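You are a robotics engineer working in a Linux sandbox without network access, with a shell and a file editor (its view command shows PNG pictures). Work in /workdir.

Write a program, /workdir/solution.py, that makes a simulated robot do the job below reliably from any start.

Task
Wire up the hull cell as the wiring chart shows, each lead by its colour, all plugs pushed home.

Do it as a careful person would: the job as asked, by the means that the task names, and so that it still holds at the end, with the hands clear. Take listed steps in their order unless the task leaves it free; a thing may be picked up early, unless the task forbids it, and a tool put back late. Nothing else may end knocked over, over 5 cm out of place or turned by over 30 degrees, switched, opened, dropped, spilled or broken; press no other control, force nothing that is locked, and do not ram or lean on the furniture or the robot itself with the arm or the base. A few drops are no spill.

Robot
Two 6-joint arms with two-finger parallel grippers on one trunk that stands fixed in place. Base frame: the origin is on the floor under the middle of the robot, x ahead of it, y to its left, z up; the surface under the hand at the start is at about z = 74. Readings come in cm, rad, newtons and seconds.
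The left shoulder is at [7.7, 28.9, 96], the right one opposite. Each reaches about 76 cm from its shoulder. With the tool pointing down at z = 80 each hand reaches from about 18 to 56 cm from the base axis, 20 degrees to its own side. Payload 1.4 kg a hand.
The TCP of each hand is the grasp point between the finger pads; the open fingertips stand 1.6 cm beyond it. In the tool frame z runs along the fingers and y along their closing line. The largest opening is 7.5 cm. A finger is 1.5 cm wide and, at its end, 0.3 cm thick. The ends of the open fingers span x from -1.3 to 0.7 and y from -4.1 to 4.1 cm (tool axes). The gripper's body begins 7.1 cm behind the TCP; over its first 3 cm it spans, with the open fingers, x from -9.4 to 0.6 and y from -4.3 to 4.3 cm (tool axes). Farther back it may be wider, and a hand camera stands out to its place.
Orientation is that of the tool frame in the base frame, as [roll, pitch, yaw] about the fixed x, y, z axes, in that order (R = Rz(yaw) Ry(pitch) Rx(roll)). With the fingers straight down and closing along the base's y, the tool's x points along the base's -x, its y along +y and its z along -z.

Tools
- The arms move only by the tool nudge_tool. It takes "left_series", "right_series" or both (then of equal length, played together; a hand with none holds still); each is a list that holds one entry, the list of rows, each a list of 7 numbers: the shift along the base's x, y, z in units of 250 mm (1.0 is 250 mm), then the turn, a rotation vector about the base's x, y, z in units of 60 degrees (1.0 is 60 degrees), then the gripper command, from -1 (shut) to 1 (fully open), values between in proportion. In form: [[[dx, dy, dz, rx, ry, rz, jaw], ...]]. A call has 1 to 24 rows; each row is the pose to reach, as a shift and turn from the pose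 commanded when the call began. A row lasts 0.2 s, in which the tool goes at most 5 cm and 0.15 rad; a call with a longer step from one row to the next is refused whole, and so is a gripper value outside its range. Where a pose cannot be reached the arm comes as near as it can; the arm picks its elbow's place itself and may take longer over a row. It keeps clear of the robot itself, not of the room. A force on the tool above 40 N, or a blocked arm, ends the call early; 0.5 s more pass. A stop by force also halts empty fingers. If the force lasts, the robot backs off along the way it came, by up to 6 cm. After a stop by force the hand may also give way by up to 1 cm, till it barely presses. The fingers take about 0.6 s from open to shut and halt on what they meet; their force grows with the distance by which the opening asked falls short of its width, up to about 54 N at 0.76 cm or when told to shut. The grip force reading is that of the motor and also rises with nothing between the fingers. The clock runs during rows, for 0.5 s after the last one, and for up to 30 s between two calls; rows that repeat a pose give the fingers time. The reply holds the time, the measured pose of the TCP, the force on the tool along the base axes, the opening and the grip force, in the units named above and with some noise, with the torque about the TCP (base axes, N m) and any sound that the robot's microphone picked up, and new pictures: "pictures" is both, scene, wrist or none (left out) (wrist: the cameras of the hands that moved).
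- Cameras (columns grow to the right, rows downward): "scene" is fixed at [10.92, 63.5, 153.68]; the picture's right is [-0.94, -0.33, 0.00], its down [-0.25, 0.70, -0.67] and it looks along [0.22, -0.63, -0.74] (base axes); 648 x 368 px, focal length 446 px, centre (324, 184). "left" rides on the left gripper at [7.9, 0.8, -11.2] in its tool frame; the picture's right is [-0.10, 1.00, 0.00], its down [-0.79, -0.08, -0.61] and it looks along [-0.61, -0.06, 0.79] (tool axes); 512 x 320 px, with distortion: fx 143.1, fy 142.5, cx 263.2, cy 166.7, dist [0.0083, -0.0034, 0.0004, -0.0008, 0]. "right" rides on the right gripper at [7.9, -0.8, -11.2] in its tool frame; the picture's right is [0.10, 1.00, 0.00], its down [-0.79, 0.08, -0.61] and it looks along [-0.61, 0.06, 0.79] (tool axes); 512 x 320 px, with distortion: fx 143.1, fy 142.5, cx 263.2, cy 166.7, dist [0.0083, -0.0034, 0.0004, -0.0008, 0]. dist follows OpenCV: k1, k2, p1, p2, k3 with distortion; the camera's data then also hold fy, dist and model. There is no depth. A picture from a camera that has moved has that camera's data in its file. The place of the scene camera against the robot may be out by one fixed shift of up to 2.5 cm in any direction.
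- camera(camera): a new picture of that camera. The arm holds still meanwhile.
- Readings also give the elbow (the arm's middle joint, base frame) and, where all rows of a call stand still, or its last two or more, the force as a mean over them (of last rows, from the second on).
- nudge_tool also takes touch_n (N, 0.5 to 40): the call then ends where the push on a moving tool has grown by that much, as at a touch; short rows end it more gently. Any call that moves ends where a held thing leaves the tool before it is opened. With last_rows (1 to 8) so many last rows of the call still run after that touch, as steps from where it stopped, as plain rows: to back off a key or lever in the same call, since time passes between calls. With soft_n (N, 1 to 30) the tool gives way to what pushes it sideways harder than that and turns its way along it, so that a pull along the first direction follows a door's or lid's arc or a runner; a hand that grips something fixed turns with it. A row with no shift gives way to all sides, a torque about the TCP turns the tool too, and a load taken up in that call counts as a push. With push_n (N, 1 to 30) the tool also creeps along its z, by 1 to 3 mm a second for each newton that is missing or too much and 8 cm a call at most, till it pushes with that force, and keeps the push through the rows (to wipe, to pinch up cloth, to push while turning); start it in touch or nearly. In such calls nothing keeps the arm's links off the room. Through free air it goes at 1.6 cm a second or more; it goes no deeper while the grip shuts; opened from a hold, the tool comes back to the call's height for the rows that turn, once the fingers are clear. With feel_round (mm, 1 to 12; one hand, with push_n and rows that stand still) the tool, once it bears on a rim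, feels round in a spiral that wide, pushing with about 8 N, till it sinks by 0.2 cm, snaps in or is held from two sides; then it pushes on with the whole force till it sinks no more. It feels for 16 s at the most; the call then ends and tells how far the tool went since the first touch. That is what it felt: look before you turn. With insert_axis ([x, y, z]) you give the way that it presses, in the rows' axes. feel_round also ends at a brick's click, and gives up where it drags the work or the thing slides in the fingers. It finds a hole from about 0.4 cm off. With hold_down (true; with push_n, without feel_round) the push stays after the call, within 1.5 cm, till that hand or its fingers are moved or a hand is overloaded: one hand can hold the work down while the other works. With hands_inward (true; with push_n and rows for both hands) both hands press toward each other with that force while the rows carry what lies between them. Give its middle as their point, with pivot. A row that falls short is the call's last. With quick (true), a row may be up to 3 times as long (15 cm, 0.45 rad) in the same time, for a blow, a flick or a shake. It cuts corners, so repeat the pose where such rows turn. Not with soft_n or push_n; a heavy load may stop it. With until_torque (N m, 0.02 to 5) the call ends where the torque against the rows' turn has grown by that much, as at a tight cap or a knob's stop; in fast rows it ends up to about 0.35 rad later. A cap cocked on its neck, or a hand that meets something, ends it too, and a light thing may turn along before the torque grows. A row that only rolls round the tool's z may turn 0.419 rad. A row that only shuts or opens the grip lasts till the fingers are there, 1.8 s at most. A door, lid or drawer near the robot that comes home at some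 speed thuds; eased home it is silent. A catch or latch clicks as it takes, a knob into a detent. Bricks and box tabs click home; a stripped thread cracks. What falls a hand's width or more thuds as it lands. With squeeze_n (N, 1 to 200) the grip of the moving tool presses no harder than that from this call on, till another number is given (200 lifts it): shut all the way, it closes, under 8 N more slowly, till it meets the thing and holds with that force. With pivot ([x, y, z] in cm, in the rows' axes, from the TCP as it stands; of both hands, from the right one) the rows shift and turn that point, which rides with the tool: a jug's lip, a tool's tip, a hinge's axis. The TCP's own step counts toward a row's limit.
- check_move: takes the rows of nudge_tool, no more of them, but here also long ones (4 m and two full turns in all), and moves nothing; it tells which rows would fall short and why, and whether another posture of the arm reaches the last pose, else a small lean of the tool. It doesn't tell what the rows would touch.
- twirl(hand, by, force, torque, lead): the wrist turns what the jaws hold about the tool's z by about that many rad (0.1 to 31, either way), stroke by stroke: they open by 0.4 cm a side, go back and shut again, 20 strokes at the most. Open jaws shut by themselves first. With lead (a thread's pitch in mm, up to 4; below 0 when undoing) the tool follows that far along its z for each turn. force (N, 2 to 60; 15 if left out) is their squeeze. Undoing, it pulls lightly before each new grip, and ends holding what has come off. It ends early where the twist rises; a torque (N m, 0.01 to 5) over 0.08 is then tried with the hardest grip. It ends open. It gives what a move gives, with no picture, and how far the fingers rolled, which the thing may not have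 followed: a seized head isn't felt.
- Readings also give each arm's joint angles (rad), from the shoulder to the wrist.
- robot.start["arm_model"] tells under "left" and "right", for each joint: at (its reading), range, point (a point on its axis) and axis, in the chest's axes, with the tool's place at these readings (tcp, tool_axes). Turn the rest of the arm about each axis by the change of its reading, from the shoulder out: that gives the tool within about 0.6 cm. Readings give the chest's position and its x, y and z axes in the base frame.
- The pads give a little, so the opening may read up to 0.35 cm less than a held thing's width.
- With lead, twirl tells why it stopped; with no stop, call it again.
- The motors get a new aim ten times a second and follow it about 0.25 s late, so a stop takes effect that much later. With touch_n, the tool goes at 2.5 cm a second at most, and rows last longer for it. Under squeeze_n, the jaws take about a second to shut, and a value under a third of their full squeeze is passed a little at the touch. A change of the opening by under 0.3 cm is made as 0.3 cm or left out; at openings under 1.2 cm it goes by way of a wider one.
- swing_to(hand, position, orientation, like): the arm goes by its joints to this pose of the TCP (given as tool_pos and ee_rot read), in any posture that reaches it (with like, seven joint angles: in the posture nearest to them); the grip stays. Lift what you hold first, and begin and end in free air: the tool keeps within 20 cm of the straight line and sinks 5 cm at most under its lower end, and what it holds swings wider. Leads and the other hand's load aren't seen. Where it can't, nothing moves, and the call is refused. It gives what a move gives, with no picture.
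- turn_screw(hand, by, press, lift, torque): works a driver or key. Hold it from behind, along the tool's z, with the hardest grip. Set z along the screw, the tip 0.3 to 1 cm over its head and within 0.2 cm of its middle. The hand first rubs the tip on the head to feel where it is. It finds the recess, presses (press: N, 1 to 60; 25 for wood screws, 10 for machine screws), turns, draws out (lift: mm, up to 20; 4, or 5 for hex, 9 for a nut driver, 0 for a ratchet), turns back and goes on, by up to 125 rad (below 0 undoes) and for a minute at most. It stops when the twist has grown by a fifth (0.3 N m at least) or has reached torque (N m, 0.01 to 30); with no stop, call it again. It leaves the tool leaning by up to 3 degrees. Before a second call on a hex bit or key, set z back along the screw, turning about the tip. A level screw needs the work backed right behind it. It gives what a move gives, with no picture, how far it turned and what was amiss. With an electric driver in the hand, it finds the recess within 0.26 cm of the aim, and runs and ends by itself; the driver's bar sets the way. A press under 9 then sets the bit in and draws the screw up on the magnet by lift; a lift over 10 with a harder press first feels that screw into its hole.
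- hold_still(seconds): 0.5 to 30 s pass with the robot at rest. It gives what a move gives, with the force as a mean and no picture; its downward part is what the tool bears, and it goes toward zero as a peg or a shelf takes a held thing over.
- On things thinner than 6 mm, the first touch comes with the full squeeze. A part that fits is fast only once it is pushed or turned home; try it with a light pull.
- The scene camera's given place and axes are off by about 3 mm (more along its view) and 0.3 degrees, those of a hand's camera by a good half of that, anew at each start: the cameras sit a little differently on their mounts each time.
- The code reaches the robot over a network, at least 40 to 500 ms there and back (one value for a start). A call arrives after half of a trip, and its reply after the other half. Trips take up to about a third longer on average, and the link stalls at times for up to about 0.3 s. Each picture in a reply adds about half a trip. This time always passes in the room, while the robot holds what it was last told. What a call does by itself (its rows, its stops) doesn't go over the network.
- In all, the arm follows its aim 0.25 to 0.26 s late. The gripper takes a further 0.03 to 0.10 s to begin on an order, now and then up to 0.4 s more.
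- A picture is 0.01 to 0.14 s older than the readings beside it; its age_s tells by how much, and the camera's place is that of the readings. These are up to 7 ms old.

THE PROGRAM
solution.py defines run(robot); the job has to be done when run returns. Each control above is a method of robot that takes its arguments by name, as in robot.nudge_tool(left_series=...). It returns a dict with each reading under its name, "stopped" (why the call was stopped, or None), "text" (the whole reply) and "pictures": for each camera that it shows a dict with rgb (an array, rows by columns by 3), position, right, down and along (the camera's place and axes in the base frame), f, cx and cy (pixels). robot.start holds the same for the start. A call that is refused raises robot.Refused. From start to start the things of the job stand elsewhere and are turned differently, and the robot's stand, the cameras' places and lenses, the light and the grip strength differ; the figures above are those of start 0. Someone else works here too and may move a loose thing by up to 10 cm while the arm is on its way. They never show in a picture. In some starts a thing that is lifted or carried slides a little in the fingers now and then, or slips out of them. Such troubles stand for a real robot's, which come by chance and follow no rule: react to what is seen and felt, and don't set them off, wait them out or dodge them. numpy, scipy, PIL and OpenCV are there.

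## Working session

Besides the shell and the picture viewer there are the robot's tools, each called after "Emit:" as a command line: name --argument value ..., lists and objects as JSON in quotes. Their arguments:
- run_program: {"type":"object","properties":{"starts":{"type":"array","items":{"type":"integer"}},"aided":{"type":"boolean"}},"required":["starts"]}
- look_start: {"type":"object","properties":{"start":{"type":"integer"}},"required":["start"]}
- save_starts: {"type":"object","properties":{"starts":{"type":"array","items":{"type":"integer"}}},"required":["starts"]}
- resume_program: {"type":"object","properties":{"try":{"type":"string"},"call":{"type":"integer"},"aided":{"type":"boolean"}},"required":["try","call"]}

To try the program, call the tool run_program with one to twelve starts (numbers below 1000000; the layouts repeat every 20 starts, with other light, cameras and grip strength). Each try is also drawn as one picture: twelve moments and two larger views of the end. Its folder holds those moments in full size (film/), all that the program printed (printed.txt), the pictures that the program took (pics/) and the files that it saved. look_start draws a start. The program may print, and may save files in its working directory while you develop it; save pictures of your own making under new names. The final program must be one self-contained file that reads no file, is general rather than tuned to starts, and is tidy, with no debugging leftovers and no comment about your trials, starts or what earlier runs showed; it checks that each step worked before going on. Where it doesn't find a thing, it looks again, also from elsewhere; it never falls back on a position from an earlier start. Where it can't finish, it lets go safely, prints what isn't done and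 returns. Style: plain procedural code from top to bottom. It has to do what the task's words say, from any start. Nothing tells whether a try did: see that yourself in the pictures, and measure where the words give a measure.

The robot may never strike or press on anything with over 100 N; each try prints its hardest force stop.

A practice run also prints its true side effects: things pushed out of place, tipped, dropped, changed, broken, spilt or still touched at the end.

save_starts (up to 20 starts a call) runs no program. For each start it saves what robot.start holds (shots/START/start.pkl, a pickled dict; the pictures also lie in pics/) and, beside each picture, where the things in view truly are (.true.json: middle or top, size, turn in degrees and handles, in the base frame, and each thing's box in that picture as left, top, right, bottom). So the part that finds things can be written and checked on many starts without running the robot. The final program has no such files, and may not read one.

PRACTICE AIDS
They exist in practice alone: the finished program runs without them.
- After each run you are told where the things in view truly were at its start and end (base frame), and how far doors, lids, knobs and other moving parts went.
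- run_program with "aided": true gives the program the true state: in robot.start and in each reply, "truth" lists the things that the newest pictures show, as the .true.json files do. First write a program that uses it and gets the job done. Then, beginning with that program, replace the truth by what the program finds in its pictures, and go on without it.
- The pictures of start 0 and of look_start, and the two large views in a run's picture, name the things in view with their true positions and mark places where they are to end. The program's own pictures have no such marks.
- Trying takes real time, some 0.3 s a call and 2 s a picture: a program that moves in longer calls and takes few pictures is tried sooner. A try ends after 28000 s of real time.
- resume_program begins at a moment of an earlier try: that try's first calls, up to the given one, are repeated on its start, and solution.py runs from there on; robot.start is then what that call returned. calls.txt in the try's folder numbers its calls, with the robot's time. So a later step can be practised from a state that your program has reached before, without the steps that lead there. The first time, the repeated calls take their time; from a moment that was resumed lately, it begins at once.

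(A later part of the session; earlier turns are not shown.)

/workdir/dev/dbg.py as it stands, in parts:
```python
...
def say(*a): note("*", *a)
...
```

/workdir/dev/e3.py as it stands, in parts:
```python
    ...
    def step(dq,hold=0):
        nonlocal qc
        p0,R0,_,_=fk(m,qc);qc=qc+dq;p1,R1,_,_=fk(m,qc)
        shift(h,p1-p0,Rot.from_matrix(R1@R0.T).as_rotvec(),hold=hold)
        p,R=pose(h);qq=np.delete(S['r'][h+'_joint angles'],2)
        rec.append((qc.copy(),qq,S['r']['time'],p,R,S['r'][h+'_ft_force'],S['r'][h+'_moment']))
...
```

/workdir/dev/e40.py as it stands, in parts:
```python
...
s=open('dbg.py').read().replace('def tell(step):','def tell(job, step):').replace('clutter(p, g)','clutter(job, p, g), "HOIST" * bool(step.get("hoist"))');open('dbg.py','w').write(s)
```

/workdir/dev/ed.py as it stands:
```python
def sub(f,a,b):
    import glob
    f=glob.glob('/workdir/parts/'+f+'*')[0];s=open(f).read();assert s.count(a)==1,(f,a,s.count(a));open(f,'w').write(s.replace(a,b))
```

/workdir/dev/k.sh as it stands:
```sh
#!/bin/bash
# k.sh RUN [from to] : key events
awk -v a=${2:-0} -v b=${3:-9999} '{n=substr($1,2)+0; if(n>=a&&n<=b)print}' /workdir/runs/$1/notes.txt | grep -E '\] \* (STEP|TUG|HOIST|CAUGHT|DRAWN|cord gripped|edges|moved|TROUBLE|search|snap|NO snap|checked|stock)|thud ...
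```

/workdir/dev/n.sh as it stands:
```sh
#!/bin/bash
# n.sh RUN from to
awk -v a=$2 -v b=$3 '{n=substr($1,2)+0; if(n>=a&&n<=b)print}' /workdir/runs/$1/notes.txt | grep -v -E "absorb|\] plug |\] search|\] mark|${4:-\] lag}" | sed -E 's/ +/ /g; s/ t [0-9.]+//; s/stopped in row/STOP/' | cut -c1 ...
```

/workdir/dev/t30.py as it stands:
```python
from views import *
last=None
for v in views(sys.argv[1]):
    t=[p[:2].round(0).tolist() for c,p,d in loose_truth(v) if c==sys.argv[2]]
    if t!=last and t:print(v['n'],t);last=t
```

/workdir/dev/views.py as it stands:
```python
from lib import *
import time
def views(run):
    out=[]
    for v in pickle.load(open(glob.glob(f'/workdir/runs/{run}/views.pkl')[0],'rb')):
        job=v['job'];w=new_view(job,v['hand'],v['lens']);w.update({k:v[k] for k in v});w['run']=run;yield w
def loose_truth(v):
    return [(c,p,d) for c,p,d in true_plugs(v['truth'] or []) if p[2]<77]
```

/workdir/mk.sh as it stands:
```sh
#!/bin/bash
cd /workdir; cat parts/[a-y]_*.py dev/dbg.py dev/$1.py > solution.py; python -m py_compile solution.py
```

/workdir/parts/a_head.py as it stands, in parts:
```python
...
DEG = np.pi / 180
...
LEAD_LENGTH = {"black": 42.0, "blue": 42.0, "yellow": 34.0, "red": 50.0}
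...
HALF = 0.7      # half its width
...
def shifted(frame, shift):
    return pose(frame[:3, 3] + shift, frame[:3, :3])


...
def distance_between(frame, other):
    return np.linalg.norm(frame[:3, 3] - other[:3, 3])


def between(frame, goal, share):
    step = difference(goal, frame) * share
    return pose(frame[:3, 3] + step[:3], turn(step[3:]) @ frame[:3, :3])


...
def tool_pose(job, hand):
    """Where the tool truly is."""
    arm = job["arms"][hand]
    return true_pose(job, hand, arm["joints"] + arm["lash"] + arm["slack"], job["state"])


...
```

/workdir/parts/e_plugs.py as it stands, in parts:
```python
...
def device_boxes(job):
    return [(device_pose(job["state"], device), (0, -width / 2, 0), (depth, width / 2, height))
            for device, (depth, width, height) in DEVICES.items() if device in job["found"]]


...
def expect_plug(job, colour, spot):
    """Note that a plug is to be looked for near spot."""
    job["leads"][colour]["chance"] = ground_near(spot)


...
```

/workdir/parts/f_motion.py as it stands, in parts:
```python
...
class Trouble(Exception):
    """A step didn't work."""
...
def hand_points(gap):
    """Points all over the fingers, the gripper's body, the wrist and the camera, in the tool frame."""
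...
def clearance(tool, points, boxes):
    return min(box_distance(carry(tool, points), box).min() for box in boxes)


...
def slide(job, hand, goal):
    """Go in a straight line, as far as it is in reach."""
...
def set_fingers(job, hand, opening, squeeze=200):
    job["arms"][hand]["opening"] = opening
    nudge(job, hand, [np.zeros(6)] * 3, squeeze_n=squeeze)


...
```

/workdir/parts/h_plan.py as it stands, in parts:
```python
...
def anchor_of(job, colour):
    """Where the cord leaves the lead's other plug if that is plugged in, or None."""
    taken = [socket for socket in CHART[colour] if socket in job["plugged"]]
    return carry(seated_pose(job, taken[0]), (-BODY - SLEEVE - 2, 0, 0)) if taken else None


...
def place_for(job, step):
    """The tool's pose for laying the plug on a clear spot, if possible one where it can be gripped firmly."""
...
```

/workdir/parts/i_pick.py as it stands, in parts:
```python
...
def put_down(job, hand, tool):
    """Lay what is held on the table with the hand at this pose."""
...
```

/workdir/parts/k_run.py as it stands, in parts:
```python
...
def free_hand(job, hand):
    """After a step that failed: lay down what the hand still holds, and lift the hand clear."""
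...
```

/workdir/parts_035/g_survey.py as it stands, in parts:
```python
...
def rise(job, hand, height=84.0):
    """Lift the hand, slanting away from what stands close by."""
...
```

```bash
cd /workdir; dev/k.sh 042_start22 | tail -32; grep -n "didn't get there" runs/042_start22/notes.txt | head -3
```

```text
[463] TUG yellow [ 16.02 -15.01 74.76] 8 ('left', array([ 19.5, -10.5]), np.float64(4.775426790682214))
[465] TROUBLE the hand didn't get there
[465] search ['red'] False
[468] search ['red'] False
[471] search ['red'] False
[475] search ['red'] False
[478] search ['red'] False
[480] search ['red'] False
[483] look_from the hand didn't get there
[486] look_from the hand didn't get there
[488] search ['red'] False
[490] look_from the hand didn't get there
[492] look_from the hand didn't get there
[493] look_from the hand didn't get there
[495] look_from the hand didn't get there
[495] search ['red'] False
[497] look_from the hand didn't get there
[500] look_from the hand didn't get there
[502] look_from the hand didn't get there
[504] look_from the hand didn't get there
[504] search ['red'] False
[508] search ['red'] False
[510] search ['red'] False
[512] look_from the hand didn't get there
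[516] look_from the hand didn't get there
[518] look_from the hand didn't get there
[520] look_from the hand didn't get there
[520] search ['red'] False
[522] look_from the hand didn't get there
[524] look_from the hand didn't get there
[526] look_from the hand didn't get there
[528] look_from the hand didn't get there
470:[198] look_from the hand didn't get there
474:[200] look_from the hand didn't get there
480:[203] look_from the hand didn't get there
```

```bash
cd /workdir; cat parts/e_plugs.py
```

```text
# ---------------------------------------------------------------- finding the plugs

def device_boxes(job):
    return [(device_pose(job["state"], device), (0, -width / 2, 0), (depth, width / 2, height))
            for device, (depth, width, height) in DEVICES.items() if device in job["found"]]


def free_sockets(job, colour):
    return [socket for socket in CHART[colour] if socket not in job["plugged"]]


def in_sight(job, view, spots, limit):
    """Which spots the picture shows, from no farther than limit."""
    eye, free = view["camera"][:3, 3], np.ones(view["lens"]["rgb"].shape[:2], np.float32)
    for polygon in view["covers"]:
        cv2.fillConvexPoly(free, polygon.round().astype(np.int32), 0)
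    distance = np.linalg.norm(spots - eye, axis=-1)
    seen = (sample(cv2.erode(free, np.ones((7, 7))), pixels_of(view, spots)) > 0.9) & (distance < limit)
    seen &= (spots - eye) @ view["camera"][:3, 2] > 0.35 * distance
    for box in device_boxes(job) + [SLAB]:
        seen &= ~box_hides(eye, spots, box)
    return seen


def is_on_table(job, spots):
    return (spots[..., :2] > np.subtract(job["edges"], 2)).all(-1)


def cord_behind(view, colour, frame):
    """How clearly a cord of the colour leads away from the sleeve, from 0 to 1."""
    bends = np.stack(np.meshgrid(np.linspace(-0.6, 0.6, 9), *[np.linspace(-0.6, 0.6, 7)] * 2), -1).reshape(-1, 3)
    angles = np.cumsum(bends[:, [0, 1, 1, 2, 2]], 1)
    along = np.stack([-np.cos(angles), np.sin(angles), 0 * angles], -1)
    line = 0.8 * np.cumsum(along, 1) - (BODY + SLEEVE, 0, 0.3)
    across = np.cross((0, 0, 0.9), along)
    level = view["level"][colour]
    middle, left, right = (sample(level, pixels_of(view, carry(frame, line + side * across)), np.nan) for side in (0, 1, -1))
    ridge = (middle - np.maximum(left, right)) / max(0.7 * sample(level, pixels_of(view, frame[None, :3, 3]))[0], 0.1)
    ridge = np.minimum(ridge, 2 * sample(view["tone"][colour], pixels_of(view, carry(frame, line))))
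    return np.nan_to_num(np.clip(ridge, -0.3, 1), nan=0.35).mean(1).max()


def match_plug(view, colour, spot, yaws):
    """The score and pose of the plug lying near spot that best matches the picture."""
    eye, tone, matches = view["camera"][:3, 3], view["tone"][colour], []
    scale = view["lens"]["f"] / ((spot - eye) @ view["camera"][:3, 2])
    shifts = np.array(list(itertools.product(np.arange(-0.6, 0.61, 0.2), repeat=2))) * scale
    body = np.array(list(itertools.product((-1.2, -0.4, 0.4, 1.2), (-0.45, 0.45), (-0.45, 0.45))))
    neck = np.array([(-BODY - 0.4, 0, 0), (-BODY - 0.8, 0, 0), (-BODY - SLEEVE, 0, 0)])
    for yaw in yaws:
        frame = flat_pose(*spot, yaw)
        points, normals = rim(outlines(view, frame, plug_shape()))
        around = (points + normals * max(0.3 * scale, 1.5))[::len(points) // 30 + 1]
        around = around[outside(view["covers"], around) > 2]
        if len(around) > 8:
            inside, sleeve = (sample(tone, pixels_of(view, carry(frame, part)) + shifts[:, None]).mean(1)
                              for part in (body, neck))
            score = 0.8 * inside + 0.2 * sleeve - sample(tone, around + shifts[:, None]).mean(1)
            ray = rays_of(view, [pixels_of(view, spot) + shifts[score.argmax()]])[0]
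            matches.append((score.max(), flat_pose(*(eye + ray * (spot[2] - eye[2]) / ray[2]), yaw)))
    matches = sorted(matches, key=lambda match: -match[0])[:8]
    return max([(score + 0.3 * cord_behind(view, colour, frame), frame) for score, frame in matches],
               key=lambda match: match[0], default=(-1, None))


def fit_plug(view, colour, frame, prior, covers, reaches=(2.5, 1.5, 1.5)):
    """Refine a plug's pose; prior is the covariance of its shifts and turns, about its own axes."""
    def moved(numbers):
        return frame @ pose(numbers[:3], turn(numbers[3:]))

    fit = fit_outline(view, colour, lambda numbers: outlines(view, moved(numbers), plug_shape()),
                      np.zeros(6), prior, covers, reaches)
    if fit is None:
        return None
    points = rim(outlines(view, moved(fit[0]), plug_shape()))[0]
    points = points[((points > 3) & (points + 4 < view["bright"].shape[::-1])).all(1)]
    return {"colour": colour, "pose": moved(fit[0]), "doubt": fit[1], "view": view,
            "range": np.linalg.norm(frame[:3, 3] - view["camera"][:3, 3]),
            "share": fit[2] / max((outside(covers, points) > 2.5).sum(), 12)}


def best_start(view, colour, frame, shifts, covers):
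    """The plug's pose after whichever of the shifts, in its own axes, lays its outline best round the colour."""
    def score(start):
        points, normals = rim(outlines(view, start, plug_shape()))
        free = outside(covers, points + 2 * normals) > 1
        inner, outer = (sample(view["tone"][colour], (points + step * normals)[free]) for step in (-1.5, 2))
        return (inner - outer).sum() / max(free.sum(), 12)

    return max((frame @ pose(shift) for shift in shifts), key=score)


def plugs_in(view, colour, spots, seen):
    """The plugs of a colour that lie at any of the seen spots, which form a grid over the table."""
    tone = sample(view["tone"][colour], pixels_of(view, spots))
    heap = cv2.GaussianBlur(tone, (0, 0), 2.4)
    peak = heap - cv2.GaussianBlur(tone, (0, 0), 8)
    seen = seen & (heap > 0.55) & (peak > 0.25) & (peak >= ndimage.maximum_filter(peak, 13))
    plugs = []
    for spot in spots[seen][np.argsort(-peak[seen])][:8]:
        score, frame = match_plug(view, colour, spot, np.arange(0, 360, 15) * DEG)
        plug = None
        if score > 0.65:
            plug = fit_plug(view, colour, frame, doubt(0.6, 0.6, 0.2, 0.05, 0.06, 0.2), view["covers"])
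        note("plug", colour, spot, score, plug and plug["share"], plug and cord_behind(view, colour, plug["pose"]), plug and plug["pose"][:3, 3], plug and heading(plug["pose"]) / DEG, plug and plug["range"])
        if plug and plug["share"] > (0.5 if plug["range"] < CLOSE else 0.65):
            if plug["share"] > 0.9 or cord_behind(view, colour, plug["pose"]) > 0.25:
                if all(distance_between(plug["pose"], other["pose"]) > 1.2 for other in plugs):
                    plugs.append(plug)
    return plugs


def table_spots(height):
    return np.stack(np.meshgrid(np.arange(13, 66, 0.25), np.arange(-60, 65, 0.25), TABLE + height, indexing="ij"), -1)[:, :, 0]


def cords_in(job, view, colour):
    """The straight stretches of the colour's cord that the view shows, each as if a plug lay there."""
    spots = table_spots(CORD)
    tone = sample(view["tone"][colour], pixels_of(view, spots))
    ridge = cv2.GaussianBlur(tone, (0, 0), 1) - cv2.GaussianBlur(tone, (0, 0), 4)
    seen = in_sight(job, view, spots, 30) & is_on_table(job, spots - (3, 3, 0)) & (spots[..., 1] < job["span"][1] + 3)
    for box in device_boxes(job):
        seen &= box_distance(spots, box) > 1.5
    lines = np.stack(np.meshgrid(np.linspace(-2, 2, 11), (0, 0.8, -0.8), 0), -1)[:, :, 0]
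    yaws, stretches = np.arange(0, 180, 6) * DEG, []
    lines = np.array([carry(flat_pose(0, 0, 0, yaw), lines) for yaw in yaws])
    seen &= (ridge > 0.12) & (ridge >= np.minimum(*(ndimage.maximum_filter1d(ridge, 5, axis) for axis in (0, 1))))
    for spot in spots[seen][np.argsort(-ridge[seen])]:
        if any(np.linalg.norm(spot - stretch["pose"][:3, 3]) < 1.5 for stretch in stretches):
            continue
        tones = sample(view["tone"][colour], pixels_of(view, spot + lines))
        scores = np.percentile(tones[:, 0], 25, axis=-1) - tones[:, 1:].mean(-1).max(1)
        if scores.max() > (0.6 if colour == "black" else 0.3):
            frame = flat_pose(*spot[:2], TABLE + HALF, yaws[cv2.blur(scores, (1, 3)).argmax()])
            stretches.append({"colour": colour, "pose": frame, "view": view})
    return stretches


def note_plugs(job, view):
    """Bring the list of loose plugs up to date, and return those that the view shows."""
    view, spots = without_shadows(view), table_spots(HALF)
    job["views"].append(view)
    seen = in_sight(job, view, spots, 34) & is_on_table(job, spots)
    found = [plug for colour in CHART if free_sockets(job, colour) for plug in plugs_in(view, colour, spots, seen)
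             if plug["range"] < CLOSE or sum(is_same(plug, decoy) for decoy in job["decoys"]) < 2]
    for lead in job["leads"].values():
        lead["chance"] = lead["chance"] * (1 - 0.8 * in_sight(job, view, GROUND, 30))
    job["loose"] = [old for old in job["loose"] if not any(is_same(old, plug) for plug in found)]
    for old in job["loose"]:
        if in_sight(job, view, old["pose"][None, :3, 3], CLOSE)[0]:
            forget(job, old)
    job["loose"] = found + job["loose"]
    return found


def is_same(plug, other):
    return plug["colour"] == other["colour"] and distance_between(plug["pose"], other["pose"]) < 4


def ground_near(spot):
    return 1 / (1 + ((GROUND - spot)[:, :2] ** 2).sum(1) / 7 ** 2) ** 2


def expect_plug(job, colour, spot):
    """Note that a plug is to be looked for near spot."""
    job["leads"][colour]["chance"] = ground_near(spot)


def forget(job, plug):
    job["loose"] = [other for other in job["loose"] if other is not plug]
    expect_plug(job, plug["colour"], plug["pose"][:3, 3])
```

```bash
cd /workdir; dev/n.sh 042_start22 180 206 "xxx" 170; grep -n "squeeze" -r runs/042_start22/calls.txt | head -2; ls runs/042_start22
```

```text
[180] l 4 [41.82, 1.74, 84.35] F [3.4, -4.1, -2.7] gap 3.01 0.00 
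[180] lag left [ 4. -15.4 4.93 14.99 8.91 6.65]
[180] * STEP yellow [23.69 24.81] 73 right ANODE skew/tilt/lean [25, 46, 0] clutter 0.44 cost 3.19 share 1.03 r 18
[181] l 24 [27.02, 44.03, 100.51] F [-7.0, -3.7, -5.4] gap 3.01 0.10 
[182] l 1 [27.04, 44.07, 100.42] F [-2.5, -3.0, -3.6] gap 3.01 0.10 
[182] lag left [-0.69 2.3 -8.08 5.09 10.19 -2.94]
[183] r 24 [24.56, 3.53, 89.43] F [-1.9, -3.5, -1.2] gap 4.04 0.10 
[184] r 20 [22.96, 26.84, 84.53] F [-3.0, -9.6, -0.9] gap 4.04 0.10 
[184] lag right [ 3.89 22.54 -23.21 14.39 -6.35 -7.07]
[186] * STEP yellow [23.44 25.55] 75 right ANODE skew/tilt/lean [12, 46, 0] clutter 1.00 cost 5.23 share 0.96 r 19
[187] r 12 [23.73, 25.18, 81.64] F [1.3, 5.5, -2.1] gap 3.44 0.00 
[187] lag right [ -5.2 -19.6 4.28 -3.32 1.89 7.74]
[188] r 3 [23.42, 25.45, 79.46] F [-0.5, 0.8, 2.5] gap 3.44 0.10 
[188] lag right [-4.04 19.55 4.42 -5.79 -7.86 8.06]
[189] close (np.float64(0.9466666666666667), array([-0.06, -0.17, -0.07]), array([23.59, 25.45, 74.7 ]))
[190] r 15 [23.3, 25.41, 78.78] F [-0.8, -1.3, -0.6] gap 3.44 0.00 
[190] settle right [-0.06 0.25 0.41] [-0.58 -3.2 -2.44 0.94 -0.91 -0.14]
[191] r 15 [23.4, 25.54, 79.11] F [-0.1, -0.3, 0.0] gap 3.44 0.00 
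[191] settle right [-0.09 0.06 0.08] [-0.07 -4. -2.5 0.5 0.56 1.64]
[192] r 19 [23.39, 25.8, 77.55] F [-0.6, -1.8, 2.5] gap 3.44 0.00 
[193] r 3 [23.45, 25.79, 77.57] F [0.0, 0.2, 1.3] gap 1.55 7.20 
[193] * gently 1.55 7.20
[194] r 3 [24.52, 27.24, 80.61] F [0.9, 1.6, 2.7] gap 0.14 53.00 STOP 3 (right hand): the force on the tool passed its limit at 40 N (the readings are from after the stop
[194] * TROUBLE STOP 3 (right hand): the force on the tool passed its limit at 40 N (the readings are from after the stop); the commanded pose is now the measured one
[195] r 4 [23.53, 25.45, 82.45] F [0.2, -0.5, -3.1] gap 0.14 53.00 
[195] lag right [ -2.55 -40.21 -41.35 -17.7 -1.69 -0.68]
[195] * search ['yellow'] True
[196] r 3 [22.93, 23.83, 82.61] F [1.6, 2.9, -3.4] gap 0.13 53.00 
[196] lag right [ -3.99 -41.71 -39.89 -4.67 1.76 -2.98]
[197] r 24 [25.54, -22.28, 91.3] F [1.0, 2.4, -2.1] gap 0.11 52.90 
[198] r 13 [26.7, -45.79, 97.7] F [-3.7, 2.0, -3.4] gap 0.10 52.60 
[198] lag right [ 34.76 -39.72 -92.11 70.57 -31.59 21.36]
[198] look_from the hand didn't get there
[199] r 24 [26.26, 0.41, 85.36] F [-3.6, -4.4, -0.2] gap 7.46 0.10 thud, thud
[200] r 14 [26.64, 16.07, 82.56] F [-3.8, -6.5, 0.5] gap 7.46 0.10 
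[200] lag right [ 23.08 132.02 -369.72 285.6 67.72 15.86]
[200] look_from the hand didn't get there
[201] r 7 [25.66, 14.52, 81.69] F [-0.1, 2.3, -2.2] gap 7.46 0.10 
[201] lag right [ 17.74 52.55 -271.43 241.9 59.37 3.5 ]
[202] r 24 [26.36, -28.78, 91.94] F [0.4, 0.7, -3.4] gap 7.46 0.00 
[203] r 10 [26.74, -45.88, 97.71] F [-2.7, 3.8, -2.6] gap 7.46 0.10 
[203] lag right [ 38.26 -37.47 -93.14 75.97 -30.13 19.06]
[203] look_from the hand didn't get there
[204] l 14 [28.66, 23.47, 84.56] F [-0.5, 1.9, 2.7] gap 7.48 0.10 
[204] lag left [ 5.63 12.66 1.86 2.99 5.26 4.23]
[205] * STEP yellow [26.65 26.19] 76 left ANODE skew/tilt/lean [0, 46, 15] clutter 0.05 cost 1.73 share 0.92 r 22
[206] l 15 [29.47, 26.14, 83.16] F [-2.0, 0.2, -0.3] gap 3.04 0.00 
[206] lag left [-9.41 2.64 -3.84 7.12 3.39 -0.57]
calls.txt
film
film.png
log.pkl
marks.pkl
notes.txt
pics
printed.txt
solution.py
views.pkl
```

```bash
cd /workdir; cat > dev/s2.py <<'E'
import sys,glob,re,numpy as np
rows=[]
for b in sys.argv[1:]:
  for d in sorted(glob.glob(f'/workdir/runs/{b}_start*')):
    try: L=open(d+'/notes.txt').read().split('\n')
    except: continue
    p=None
    for l in L:
        if '* gripped' in l: p=np.zeros(3); s=np.zeros(3); k=0; stop=0
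        elif '* held' in l and p is not None:
            a=re.findall(r'\[([^\]]*)\]',l)
            s+=np.array(a[-2].split(),float); p+=np.array(a[-1].split(),float); k+=1
        elif 'stopped in' in l and p is not None: stop+=1
        elif p is not None and k and ('* snap' in l or 'NO snap' in l or 'TROUBLE' in l):
            rows.append((p[1],s[0],s[2],d[-11:],l.split()[0],'ok' if '* snap' in l else l.split('* ')[1][:30],stop))
            if 'NO snap' not in l: p=None
ok=np.array([r[0] for r in rows if r[5]=='ok'])
print(len(ok),np.percentile(ok,[0,1,5,25,50,75,95,99,100]).round(1))
for r in sorted(rows):
    if r[5]!='ok' or abs(r[0])>8 or r[6]: print('%6.1f %5.2f %5.2f'%r[:3],*r[3:])
E
python dev/s2.py 038 039 040 041 042
```

```text
91 [-1.9 -1.5 -0.9 -0.1  0.5  1.1  6.7  7.5  7.6]
  -0.4 -0.02 -0.24 042_start23 [494] NO snap True 0
   1.1 -0.02  0.29 042_start25 [369] NO snap False 0
  15.3  0.02 -0.59 042_start23 [544] NO snap False 0
  15.3  0.02 -0.59 042_start23 [546] TROUBLE the plug won't go in 0
  15.9  0.05  0.13 042_start25 [314] TROUBLE the hand didn't get th 0
```

```bash
cd /workdir; grep -n "stopped in" runs/042_start37/notes.txt | cut -c1-60; n=$(grep "stopped in" runs/042_start37/notes.txt | head -1 | sed -E 's/^\[([0-9]+)\].*/\1/'); dev/n.sh 042_start37 $((n-14)) $((n+4)) "lag|settle" 150; dev/n.sh 042_start25 296 316 "lag|settle" 150
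```

```text
499:[206]     r 3 t 489.60 [35.66, -1.44, 79.72] F [-0.9, 1.
500:[206] * TROUBLE stopped in row 3 (right hand): the force
877:[385] * plugged 8 steps 11 cpu 30 ['stopped in row 3 (ri
[192] r 24 [33.72, 12.84, 84.58] F [2.5, 5.0, -1.8] gap 1.30 52.20 
[193] r 24 [35.47, -4.19, 84.27] F [0.6, 3.0, -1.5] gap 1.30 52.40 
[194] r 2 [35.49, -4.32, 82.32] F [-0.5, 0.3, 2.1] gap 1.30 52.70 
[195] r 3 [35.37, -4.08, 78.68] F [-0.7, 0.5, 2.5] gap 1.30 51.80 
[196] r 2 [35.27, -4.58, 78.6] F [0.2, 0.5, -2.8] gap 1.30 51.80 
[197] * moved hull cell 0.70 [-0.04 -0.01 -0.03]
[197] * held [0.35 0.27 0.36 0.36 0.19] [ 0.05 0.03 -0.37] [-0.01 16.28 0.24]
[197] * sighted 0 -0.50 3 [0.55 0.58 2.23]
[198] r 20 [34.63, 3.01, 85.96] F [-2.1, -4.4, 0.6] gap 1.30 52.00 
[199] r 2 [34.7, 3.13, 86.15] F [2.0, 4.2, -2.1] gap 1.30 51.60 
[200] * held [0.6 0.62 0.31 0.24 0.43] [-0.01 -0.04 0.12] [0.43 8.25 0.64]
[200] * sighted 7 7 2 [0.52 0.58 1.28]
[201] r 9 [33.81, -11.18, 86.16] F [0.4, 3.8, -1.3] gap 1.30 52.20 
[202] r 2 [33.77, -11.44, 85.86] F [0.2, 0.6, 2.2] gap 1.30 51.90 
[203] * held [0.66 0.49 0.51 0.22 0.19] [-0.04 0.04 -0.03] [-0.15 0.1 0.36]
[203] * sighted -7 7 2 [0.51 0.58 0.89]
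[204] r 6 [33.76, -4.04, 81.82] F [-0.4, -3.0, 2.9] gap 1.30 52.00 
[205] r 4 [35.89, -1.99, 79.66] F [-17.9, -7.4, 31.3] gap 1.30 52.00 
[206] r 3 [35.66, -1.44, 79.72] F [-0.9, 1.2, -0.3] gap 1.30 52.00 STOP 3 (right hand): the force on the tool passed its limit at 45 N (the readings a
[206] * TROUBLE STOP 3 (right hand): the force on the tool passed its limit at 45 N (the readings are from after the stop); the commanded pose is now 
[207] r 3 [35.52, -1.7, 82.07] F [2.6, 1.6, -6.7] gap 1.30 51.80 
[208] r 24 [34.65, 10.91, 87.57] F [-2.1, -6.7, 2.0] gap 1.30 52.20 
[209] r 24 [29.58, 23.31, 87.77] F [-4.2, -12.1, -0.6] gap 1.30 51.90 
[210] r 17 [25.79, 27.67, 81.48] F [1.1, 0.2, 2.3] gap 1.30 52.20 
[297] * STEP yellow [34.56 8.78] 99 right ANODE skew/tilt/lean [12, 46, 0] clutter 0.44 cost 2.43 share 0.82 r 21
[298] r 9 [35.02, 7.07, 80.39] F [2.0, 1.0, 1.6] gap 3.50 0.10 
[299] r 3 [34.62, 7.37, 77.78] F [-0.2, -0.7, 2.1] gap 3.50 0.00 
[300] close (np.float64(0.5405405405405406), array([0.03, 0.25, 0.18]), array([34.32, 8.78, 74.96]))
[301] r 15 [34.52, 7.21, 77.51] F [1.4, 1.4, -0.5] gap 3.50 0.10 
[302] r 19 [34.78, 7.38, 75.9] F [-1.5, -1.2, 1.6] gap 3.50 0.10 
[303] r 3 [34.8, 7.37, 75.9] F [-2.1, -0.9, 1.2] gap 1.37 11.40 
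[303] * gently 1.37 11.40
[304] r 3 [34.8, 7.38, 75.9] F [-1.7, -1.2, 0.5] gap 1.32 52.40 
[304] * gripped [-0.25 -0.07 -0.26] 1.32 52.40
[305] r 5 [34.59, 7.06, 82.26] F [-0.4, 0.5, -2.9] gap 1.32 52.20 
[306] r 22 [40.45, -2.05, 81.69] F [-1.7, -4.8, 1.0] gap 1.32 52.50 
[307] r 3 [41.07, -2.06, 78.6] F [-0.1, 0.0, 2.8] gap 1.32 52.90 
[308] r 2 [40.92, -2.27, 78.39] F [0.5, 3.0, 0.3] gap 1.32 53.20 
[309] * held [ 0.23 0.05 0.14 0.23 -0.02] [ 0.05 -0. 0.13] [ 0.18 15.92 0.14]
[309] * sighted 0 -0.50 3 [0.5 0.61 0.49]
[310] r 4 [40.69, -1.88, 77.76] F [-0.1, 2.1, 2.9] gap 1.32 53.00 
[311] r 4 [43.72, -1.32, 76.28] F [-9.9, -4.4, 11.0] gap 1.32 53.50 
[312] r 15 [44.04, -1.55, 76.49] F [-2.9, 0.8, 5.3] gap 1.29 53.00 
[313] r 15 [44.19, -1.69, 76.57] F [-5.3, -3.0, 9.1] gap 1.29 52.40 
[314] r 15 [44.23, -1.65, 76.48] F [-5.0, -1.4, 10.6] gap 1.29 52.80 
[314] * TROUBLE the hand didn't get there
[315] r 4 [44.04, -1.81, 81.17] F [0.5, 0.4, -2.6] gap 1.29 52.80 
[316] r 24 [32.4, 6.42, 83.44] F [-1.6, -1.2, 1.2] gap 1.32 53.20 
```

```bash
cd /workdir; dev/k.sh 042_start23 | cut -c1-135 | head -70; python dev/t30.py 042_start23 black | head -12
```

```text
[34] edges [np.float64(19.0), np.float64(-23.5)]
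[47] CAUGHT black [49.57 38.86 74.74] -3.42
[47] stock ['black', 'blue', 'yellow', 'red'] 5 [('black', [50.0, 46.0]), ('red', [29.0, 38.0]), ('black', [45.0, -1.0])
[47] STEP black [44.6 -0.79] -97 right shift [0, 40, 0] back clutter 0.01 cost 4.54 share 0.93 r 32
[52] STEP black [44.38 -0.58] -98 right shift [0, 40, 0] back clutter 0.03 cost 3.63 share 0.92 r 20
[61] TROUBLE stopped in row 7 (right hand): the force on the tool passed its limit at 40 N (the readings are from after 
[67] STEP black [44.79 -1.72] -107 left shift [0, 0, 15] cost 6.00 share 0.93 r 19
[72] STEP black [44.62 -2.34] -105 left CATHODE [25, 46, 15] cost 2.52 share 1.00 r 21
[100] snap True
[103] search ['black'] True
[107] STEP black [50.6 44.24] 76 left shift [0, 0, 0] cost 4.50 share 0.96 r 22
[110] STEP black [50.63 44.4 ] 78 left shift [0, 0, 0] cost 3.50 share 0.98 r 21
[114] TROUBLE the plug isn't where it was
[115] search ['black'] True
[118] STEP black [50.81 44.19] 75 left shift [0, 0, 0] high cost 6.05 share 0.97 r 24
[121] STEP black [50.66 44.38] 78 left shift [0, 0, 0] high cost 5.05 share 0.99 r 21
[132] DRAWN [39.01 42.14 91.94] 21.64 [11.9, -0.7, -11.6]
[138] STEP blue [41.92 30.7 ] 87 left shift [-20, -15, 0] back cost 3.52 share 1.02 r 22
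[142] STEP blue [41.73 30.6 ] 89 left shift [-20, -15, 0] back cost 3.52 share 0.94 r 21
[157] STEP black [39.19 41.84] 78 left MINUS [0, 46, 0] cost 0.00 share 0.78 r 25
[161] STEP black [39.28 42.12] 79 left MINUS [0, 46, 0] cost 0.00 share 0.90 r 21
[170] TROUBLE the fingers didn't shut on the plug alone
[171] search ['black'] True
[174] STEP black [39.5 41.48] 81 left MINUS [-25, 46, 0] cost 2.00 share 0.96 r 23
[177] STEP black [39.74 42.01] 81 left MINUS [-25, 46, 0] cost 2.00 share 0.84 r 20
[190] moved rectifier 0.70 [ 0.49 -0.09 -0.02]
[211] snap True
[216] TUG yellow [33.68 24.3 74.73] 9 ('left', array([33. , 17.25]), np.float64(6.39430131618359))
[223] cord gripped 0.27 [29.94 12.21] [32.37 19.17]
[230] STEP yellow [30.44 19.42] 91 left shift [0, 0, 0] high clutter 0.18 cost 3.93 share 1.02 r 26
[232] STEP blue [36.46 27.9 ] 60 left HEAT [0, 46, 0] cost 2.40 share 0.96 r 23
[234] STEP blue [33.01 24.03] 75 left HEAT [-12, 46, 0] clutter 0.05 cost 0.48 share 0.93 r 18
[265] snap True
[268] search ['blue', 'yellow'] True
[271] STEP blue [ 40.21 -12.31] -67 left HEATER [0, 46, 0] cost 0.00 share 0.95 r 26
[276] STEP blue [ 40.14 -12.48] -66 left HEATER [0, 46, 0] cost 0.00 share 0.87 r 19
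[300] snap True
[303] search ['yellow'] True
[306] search ['yellow'] True
[309] search ['yellow'] True
[312] search ['yellow'] True
[315] search ['yellow'] True
[319] search ['yellow'] True
[322] STEP yellow [ 32.6 -18.57] -85 left OUT [0, 46, 0] cost 2.40 share 0.97 r 22
[326] STEP yellow [ 32.55 -19.72] -84 left OUT [0, 46, 0] cost 0.00 share 0.95 r 20
[354] snap True
[357] search ['yellow'] True
[359] STEP yellow [29.41 22.75] 79 right ANODE [12, 46, 0] clutter 0.69 cost 3.68 share 0.86 r 26
[364] STEP yellow [29.18 22.77] 79 right ANODE [0, 46, 0] clutter 1.00 cost 5.00 share 0.77 r 19
[374] TROUBLE the plug has slipped out
[376] search ['yellow'] True
[380] STEP yellow [30.13 24.9 ] 91 left ANODE [-25, 46, 0] clutter 0.61 cost 5.92 share 0.51 r 23
[384] search ['yellow'] True
[386] search ['yellow'] True
[388] search ['yellow'] True
[390] search ['yellow'] True
[392] search ['yellow'] True
[394] search ['yellow'] True
[396] search ['yellow'] True
[400] TUG yellow [28.95 34.7 74.7 ] 23 ('left', array([30.5 , 19.75]), np.float64(6.527416333628398))
[408] cord gripped 0.27 [36. 12.2] [30.92 26.54]
[415] search ['yellow'] True
[417] STEP yellow [35.06 18.1 ] 76 right ANODE [25, 46, 0] clutter 0.50 cost 3.50 share 0.74 r 23
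[422] search ['yellow'] True
[425] search ['yellow'] True
[429] STEP yellow [35.16 18.25] 73 right ANODE [25, 46, 0] clutter 0.46 cost 3.87 share 0.64 r 22
[434] search ['yellow'] True
[437] search ['yellow'] True
[441] search ['yellow'] True
[443] STEP yellow [35.06 18.21] 74 right ANODE [12, 46, 0] clutter 0.58 cost 3.14 share 0.74 r 23
3 [[50.0, 46.0], [44.0, -0.0]]
67 [[50.0, 45.0], [44.0, -2.0]]
85 [[50.0, 45.0]]
89 [[50.0, 45.0], [43.0, 16.0]]
107 [[50.0, 45.0]]
138 [[39.0, 42.0]]
199 [[40.0, 33.0]]
```

```bash
cd /workdir; cp -r parts parts_042; cd dev; cat > /tmp/e1.py <<'E'
from ed import sub
# aim after a stop
sub('a', '''"droop": np.zeros(6), "opening"''', '''"droop": np.zeros(6), "stopped": False, "opening"''')
sub('f', '''        job["arms"][hand]["aim"] = job["arms"][hand]["joints"]
        raise Trouble(str(why))''', '''        job["arms"][hand].update(aim=job["arms"][hand]["joints"], stopped=True)
        raise Trouble(str(why))''')
sub('f', '''    if distance_between(tool_pose(job, hand), goal) > 3:
        raise Trouble("the hand didn't get there")


def shake''', '''    if distance_between(tool_pose(job, hand), goal) > 3:
        job["arms"][hand]["stopped"] = True
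        raise Trouble("the hand didn't get there")


def shake''')
sub('f', '''def settle(job''', '''def find_aim(job, hand):
    """After a stop it isn't known what the joints aim at. In free air, shaken loose, they show it."""
    arm = job["arms"][hand]
    if arm["stopped"]:
        shake(job, hand, arm["aim"], 11, 1)
        say("AIM", hand, (arm["aim"] - arm["joints"]) * 1e3)
        arm.update(aim=arm["joints"], stopped=bool(arm["held"]))


def settle(job''')
sub('g', '''            [1.5] + [clearance(between(tool, goal, share), points, boxes) for share in (0.3, 0.6, 1)])))
''', '''            [1.5] + [clearance(between(tool, goal, share), points, boxes) for share in (0.3, 0.6, 1)])))
    find_aim(job, hand)
''')
# gentle close
sub('i_pick', '''    if arm["gap"] < 2.2:
        set_fingers(job, hand, 0)
''', '''    widest = 1.46 if grip["firm"] else 1.75 if grip["lean"] else 1.5
    if 1.0 < arm["gap"] < widest + 0.05:
        set_fingers(job, hand, 0)
''')
sub('i_pick', '''    if not 1.0 < arm["gap"] < (1.46 if grip["firm"] else 1.75 if grip["lean"] else 1.5):
        set_fingers(job, hand, grip["opening"])
''', '''    if not 1.0 < arm["gap"] < widest:
''')
sub('i_tug', '''        set_fingers(job, hand, grip["opening"])
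        raise Trouble("the fingers missed the cord")''', '''        raise Trouble("the fingers missed the cord")''')
# askew
sub('i_pick', '''    held["grip"] = held["grip"] @ change
''', '''    held["grip"] = held["grip"] @ change
    if held["grip"][2, 0] > np.cos(33.5 * DEG):    # to hold it level the gripper would have to lie on the table
        raise Trouble("the plug sits askew in the fingers")
''')
# freeing
sub('k', '''def free_hand(job, hand):
    """After a step that failed: lay down what the hand still holds, and lift the hand clear."""
    arm = job["arms"][hand]
    for last in (False, False, True):
        try:
            tool = tool_pose(job, hand)
            if arm["held"] and clearance(tool, hand_points(2 * HALF), device_boxes(job)) < 4:
                slide(job, hand, shifted(tool, (-5, 0, 1)))
            if arm["held"] and arm["gap"] > 0.9 and not last:
                rise(job, hand, 82)
                put_down(job, hand, arm["held"]["from"])
            elif arm["held"]:
                expect_plug(job, arm["held"]["colour"], tool[:3, 3])
                arm["held"] = None
                set_fingers(job, hand, 3.2)
            rise(job, hand)
''', '''def free_hand(job, step):
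    """After a step that failed: lay down what the hand still holds, open it and lift it clear."""
    hand, arm = step["hand"], job["arms"][step["hand"]]
    for attempt in range(4):
        try:
            tool = tool_pose(job, hand)
            if arm["held"] and attempt < 3 and clearance(tool, hand_points(2 * HALF), device_boxes(job)) < 4:
                slide(job, hand, shifted(tool, (-5, 0, 1)))
            if arm["held"] and arm["gap"] > 0.9 and attempt < 2:
                rise(job, hand, 82)
                put_down(job, hand, arm["held"]["from"] if attempt else place_for(job, step))
            if arm["held"]:
                expect_plug(job, arm["held"]["colour"], tool[:3, 3])
                arm["held"] = None
            if arm["opening"] < 3:
                set_fingers(job, hand, 3.2)
            rise(job, hand)
''')
sub('k', '''        free_hand(job, hand)
''', '''        free_hand(job, step)
''')
sub('i_tug', 'free_hand(job, step["hand"])', 'free_hand(job, step)')
# caught lead
sub('i_tug', '''            job["leads"][plug["colour"]]["caught"] = line[np.argmax(depth < 0)]
''', '''            spot = line[np.argmax(depth < 0)]
            job["leads"][plug["colour"]].update(caught=spot, long_end=np.linalg.norm(line[-1] - spot))
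''')
sub('i_tug', '''    if lead["caught"] is not None and spot is not None and not lead["drawn"]:''', '''    if lead["caught"] is not None and anchor_of(job, held["colour"]) is not None and not lead["drawn"]:''')
sub('h', '''    anchor, caught = anchor_of(job, colour), job["leads"][colour]["caught"]
    if anchor is None or caught is None:
        return anchor, LEAD_LENGTH[colour]
    return caught, LEAD_LENGTH[colour] + 4 - np.linalg.norm(caught - anchor)
''', '''    anchor, lead = anchor_of(job, colour), job["leads"][colour]
    if lead["caught"] is None:
        return anchor, LEAD_LENGTH[colour]
    if anchor is None:
        return lead["caught"], lead["long_end"] + 1
    return lead["caught"], LEAD_LENGTH[colour] + 4 - np.linalg.norm(lead["caught"] - anchor)
''')
# clutter counts more for a firm grip
sub('h', '''grip["cost"] + 5 * mess[grip["skew"], grip["high"]]''', '''grip["cost"] + (9 if grip["firm"] else 5) * mess[grip["skew"], grip["high"]]''')
E
PYTHONPATH=. python /tmp/e1.py; cd ..; ./mk.sh full; sed -n 1,200p parts/d_devices.py
```

```text
# ---------------------------------------------------------------- finding the sockets

def hand_covers(view):
    """The parts of a picture that the camera's own gripper hides."""
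    rail = np.array(list(itertools.product((-9.4, 1.5), (-4.6, 4.6), (-7.0, -10.0))))
    return outlines(view, view["tool"], finger_shape(view["gap"]) + [rail])


def finger_offset(view):
    """How far the fingertips show to one side of where they are expected; None if they don't stand out."""
    parts = finger_shape(view["gap"])
    fit = fit_outline(view, "black", lambda shift: outlines(view, view["tool"] @ pose((*shift, 0)), parts[:2]),
                      np.zeros(2), doubt(0.3, 0.3), outlines(view, view["tool"], parts[2:]), (4, 2.5, 1.5))
    return fit[0][1] if fit and fit[2] > 40 else None


def plug_covers(view, frames):
    return [polygon for frame in frames if carry(inverse(view["camera"]), frame[:3, 3])[2] > 3.5
            for polygon in outlines(view, frame, plug_shape())]


def ring_match(view, colour, inner, outer):
    """How much more of the colour there is at the inner pixels than at the outer ones."""
    return sample(view["tone"][colour], inner).mean(-1) - sample(view["tone"][colour], outer).mean(-1)


def search_device(view, device):
    """The pose in which the device's panel best matches the picture, or None."""
    rings = [SOCKETS[socket][1:] for socket in sockets_of(device)]
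    seeds = []
    for colour, offset in rings:
        if colour != "black":
            smooth = cv2.GaussianBlur(view["tone"][colour], (0, 0), 3)
            rows, columns = np.nonzero((smooth > 0.3) & (smooth >= ndimage.maximum_filter(smooth, 5)))
            if len(rows):
                rays = rays_of(view, np.c_[columns, rows])
                spots = (view["camera"][:3, 3] + rays[:, None] * np.geomspace(8, 55, 50)[:, None]).reshape(-1, 3)
                spots = spots[(np.abs(spots[:, 2] - TABLE - SOCKET_HEIGHT) < 4) & (np.abs(spots[:, 0] - 50) < 20)]
                for yaw in np.arange(-48, 49, 8) * DEG:
                    middle = spots - offset * np.array([-np.sin(yaw), np.cos(yaw), 0])
                    seeds.append(np.c_[middle, np.full(len(spots), yaw)])
    if not sum(map(len, seeds)):
        return None

    def score(guesses):
        left = np.c_[-np.sin(guesses[:, 3]), np.cos(guesses[:, 3]), np.zeros(len(guesses))]

        def pixels(spots):
            return pixels_of(view, guesses[:, None, :3] + left[:, None] * spots[:, 1:2] + spots * (0, 0, 1))

        matches = [ring_match(view, colour, pixels(circle(0, 0.65, 8) + (0, offset, 0)),
                              pixels(circle(0, 1.5, 8) + (0, offset, 0))) for colour, offset in rings]
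        panel = np.array([(0, offset + side, -1.5) for _, offset in rings for side in (-2.2, 2.2)])
        dark = sample(view["tone"]["black"], pixels(panel), 0.5).mean(-1)
        return (np.min(matches, axis=0) + np.mean(matches, axis=0)) / 2 - (1 - dark if device == "ammeter" else dark) / 2

    guesses = np.vstack(seeds)
    scatter = np.random.default_rng(0).normal(size=(1, 100, 4)) * (0.25, 0.25, 0.15, 3 * DEG)
    for keep in (20, 5, 2):
        best = guesses[np.argsort(-score(guesses))[:keep]]
        guesses = np.vstack([best, (best[:, None] + scatter).reshape(-1, 4)])
    scores = score(guesses)
    note("search", device, scores.max())
    x, y, z, yaw = guesses[scores.argmax()]
    return flat_pose(x, y, z - SOCKET_HEIGHT, yaw) if scores.max() > 0.55 else None


def measure_socket(view, socket, frame, covers, plugged):
    """Find a socket that is expected at frame by its ring, and by its plug if it has one.

    Returns their middle in the socket's frame, the pixel where it shows, and that pixel's covariance; or None.
    """
    colour, eye, spot = SOCKETS[socket][1], carry(inverse(frame), view["camera"][:3, 3]), (-BODY * plugged, 0, 0)
    parts = [circle(0, RING_RADIUS, 24)] + [part + spot for part in plug_shape() if plugged]
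    depth = carry(inverse(view["camera"]) @ frame, np.vstack(parts))[:, 2]
    if depth.min() < 3.5 or -eye[0] < 0.45 * np.linalg.norm(eye):
        return None
    middle, shapes = pixels_of(view, carry(frame, spot)), outlines(view, frame, parts)
    (points, normals), scale = rim(shapes), view["lens"]["f"] * np.linalg.norm(eye) / depth.max() ** 2
    if plugged:
        inner, outer = (points + step * normals * view["lens"]["f"] / depth.max() for step in (-0.25, 0.4))
    else:
        inner, outer = (pixels_of(view, carry(frame, circle(0, radius, 24))) for radius in (0.65, 1.45))
    if (outer < 0).any() or (outer >= view["bright"].shape[::-1]).any():
        return None
    inner, outer = (pixels[outside(covers, pixels) > 1.5] for pixels in (inner, outer))
    if min(len(inner), len(outer)) < (0.6 * len(points) if plugged else 6):
        return None
    shifts = np.array(list(itertools.product(range(-6, 7), repeat=2)), float)
    match = ring_match(view, colour, inner + shifts[:, None], outer + shifts[:, None])
    if match.max() < 0.5:
        return None
    fit = fit_outline(view, colour, lambda n: [middle + n[:2] + n[2] * (shape - middle) for shape in shapes],
                      np.r_[shifts[match > match.max() - 0.05].mean(0), 1], doubt(2, 2, 0.03), covers)
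    if fit is None or abs(fit[0][2] - 1) > 0.2 or fit[2] < max(8, (0.4 if plugged else 0.2) * len(points)):
        return None
    return spot, middle + fit[0][:2], fit[1][:2, :2] + (0.2 + 0.07 * plugged * scale) ** 2 * np.eye(2)


def absorb(job, sightings, prior, covariance):
    """Correct the joint offsets and the devices' poses by the ring pixels measured in some pictures.

    Each picture has its own play in the joints. Rings that don't agree with the rest are struck out.
    """
    prior = np.r_[prior, np.zeros(6 * len(sightings))]
    covariance = block_diag(covariance, np.diag(np.tile(SLACK, len(sightings)) ** 2))
    state = np.r_[job["state"], prior[27:]]

    def predict(state):
        pixels = []
        for (hand, joints, lens, rings), slack in zip(sightings, state[27:].reshape(-1, 6)):
            camera = true_pose(job, hand, joints + slack, state) @ job["arms"][hand]["mount"]
            pixels += [project(lens, camera, carry(socket_pose(state, socket), rings[socket][0])) for socket in rings]
        return np.concatenate(pixels)

    while entries := [(rings, socket) for *_, rings in sightings for socket in rings]:
        seen = np.concatenate([rings[socket][1] for rings, socket in entries])
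        noise = block_diag(*[rings[socket][2] for rings, socket in entries])
        for _ in range(3):
            expected = predict(state)
            slope = np.array([predict(state + 1e-4 * row) - expected for row in np.eye(len(state))]).T / 1e-4
            surprise = seen - expected + slope @ (state - prior)
            weight = np.linalg.inv(slope @ covariance @ slope.T + noise)
            state = prior + covariance @ slope.T @ weight @ surprise
        misfit = (np.abs(weight @ surprise) / np.sqrt(np.diag(weight))).reshape(-1, 2).max(1)
        note("absorb", [e[1] for e in entries], misfit.round(1))
        if misfit.max() < 4.5:
            job["state"], job["arms"][sightings[-1][0]]["slack"] = state[:27], state[-6:]
            job["covariance"] = (covariance - covariance @ slope.T @ weight @ slope @ covariance)[:27, :27]
            return
        rings, socket = entries[misfit.argmax()]
        del rings[socket]


def place_device(job, device, frame):
    """Take frame as the device's rough pose and forget what was known of it."""
    part = device_part(device)
    job["state"][part] = frame[0, 3], frame[1, 3], heading(frame)
    job["covariance"][part, :] = job["covariance"][:, part] = 0
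    job["covariance"][part, part] = np.diag([10.0, 10.0, 0.5]) ** 2
    job["found"].add(device)


def sight_sockets(job, view, search=()):
    """Measure the sockets in view and learn from them; the devices named in search may be anywhere."""
    arm, rings = job["arms"][view["hand"]], {}
    covers = hand_covers(view) + plug_covers(view, [view["tool"] @ arm["held"]["grip"]] if arm["held"] else [])
    for device in DEVICES:
        frame = search_device(view, device) if device in search else None
        if frame is not None and device not in job["found"]:
            place_device(job, device, frame)
        if device in job["found"]:
            frame = device_pose(job["state"], device) if frame is None else frame
            for socket in sockets_of(device):
                others = plug_covers(view, [seated_pose(job, other) for other in job["plugged"] - {socket}])
                ring = measure_socket(view, socket, frame @ pose((0, SOCKETS[socket][2], SOCKET_HEIGHT)),
                                      covers + others, socket in job["plugged"])
                if ring is not None and socket not in job["wedged"]:
                    rings[socket] = ring
    view["sighting"] = (view["hand"], arm["joints"] + arm["lash"], view["lens"], rings)
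    absorb(job, [view["sighting"]], job["state"], job["covariance"])
    view["tool"] = tool_pose(job, view["hand"])
    view["camera"] = view["tool"] @ arm["mount"]
    view["covers"] = hand_covers(view) + plug_covers(view, [seated_pose(job, socket) for socket in job["plugged"]])


def sockets_seen(view, device):
    return sum(socket in view["sighting"][3] for socket in sockets_of(device))


def loosen_device(job, device, shift, swing):
    """Allow for the device having moved by about this much."""
    part = device_part(device)
    job["covariance"] = job["covariance"].copy()
    job["covariance"][part, part] += doubt(shift, shift, swing)


def track_device(job, view, device):
    """Take the device as having moved if that accounts for more of its sockets in the view."""
    for shift, swing, search in ((0.7, 5 * DEG, []), (6, 20 * DEG, [device])):
        if sockets_seen(view, device) < len(sockets_of(device)):
            trial, again = dict(job, arms={hand: dict(arm) for hand, arm in job["arms"].items()}), dict(view)
            loosen_device(trial, device, shift, swing)
            sight_sockets(trial, again, search)
            if sockets_seen(again, device) > max(sockets_seen(view, device), 1):
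                say("moved", device, shift, (trial["state"] - job["state"])[device_part(device)])
                job["state"], job["covariance"] = trial["state"], trial["covariance"]
                job["arms"][view["hand"]]["slack"] = trial["arms"][view["hand"]]["slack"]
                view.update(again)


def is_known(job, device):
    """Whether the way that the device faces is known well enough for plugging."""
    return np.sqrt(np.diag(job["covariance"])[device_part(device)][2]) < 1.0 * DEG


def seated_pose(job, socket):
    return socket_pose(job["state"], socket) @ pose((-BODY, 0, 0))
```

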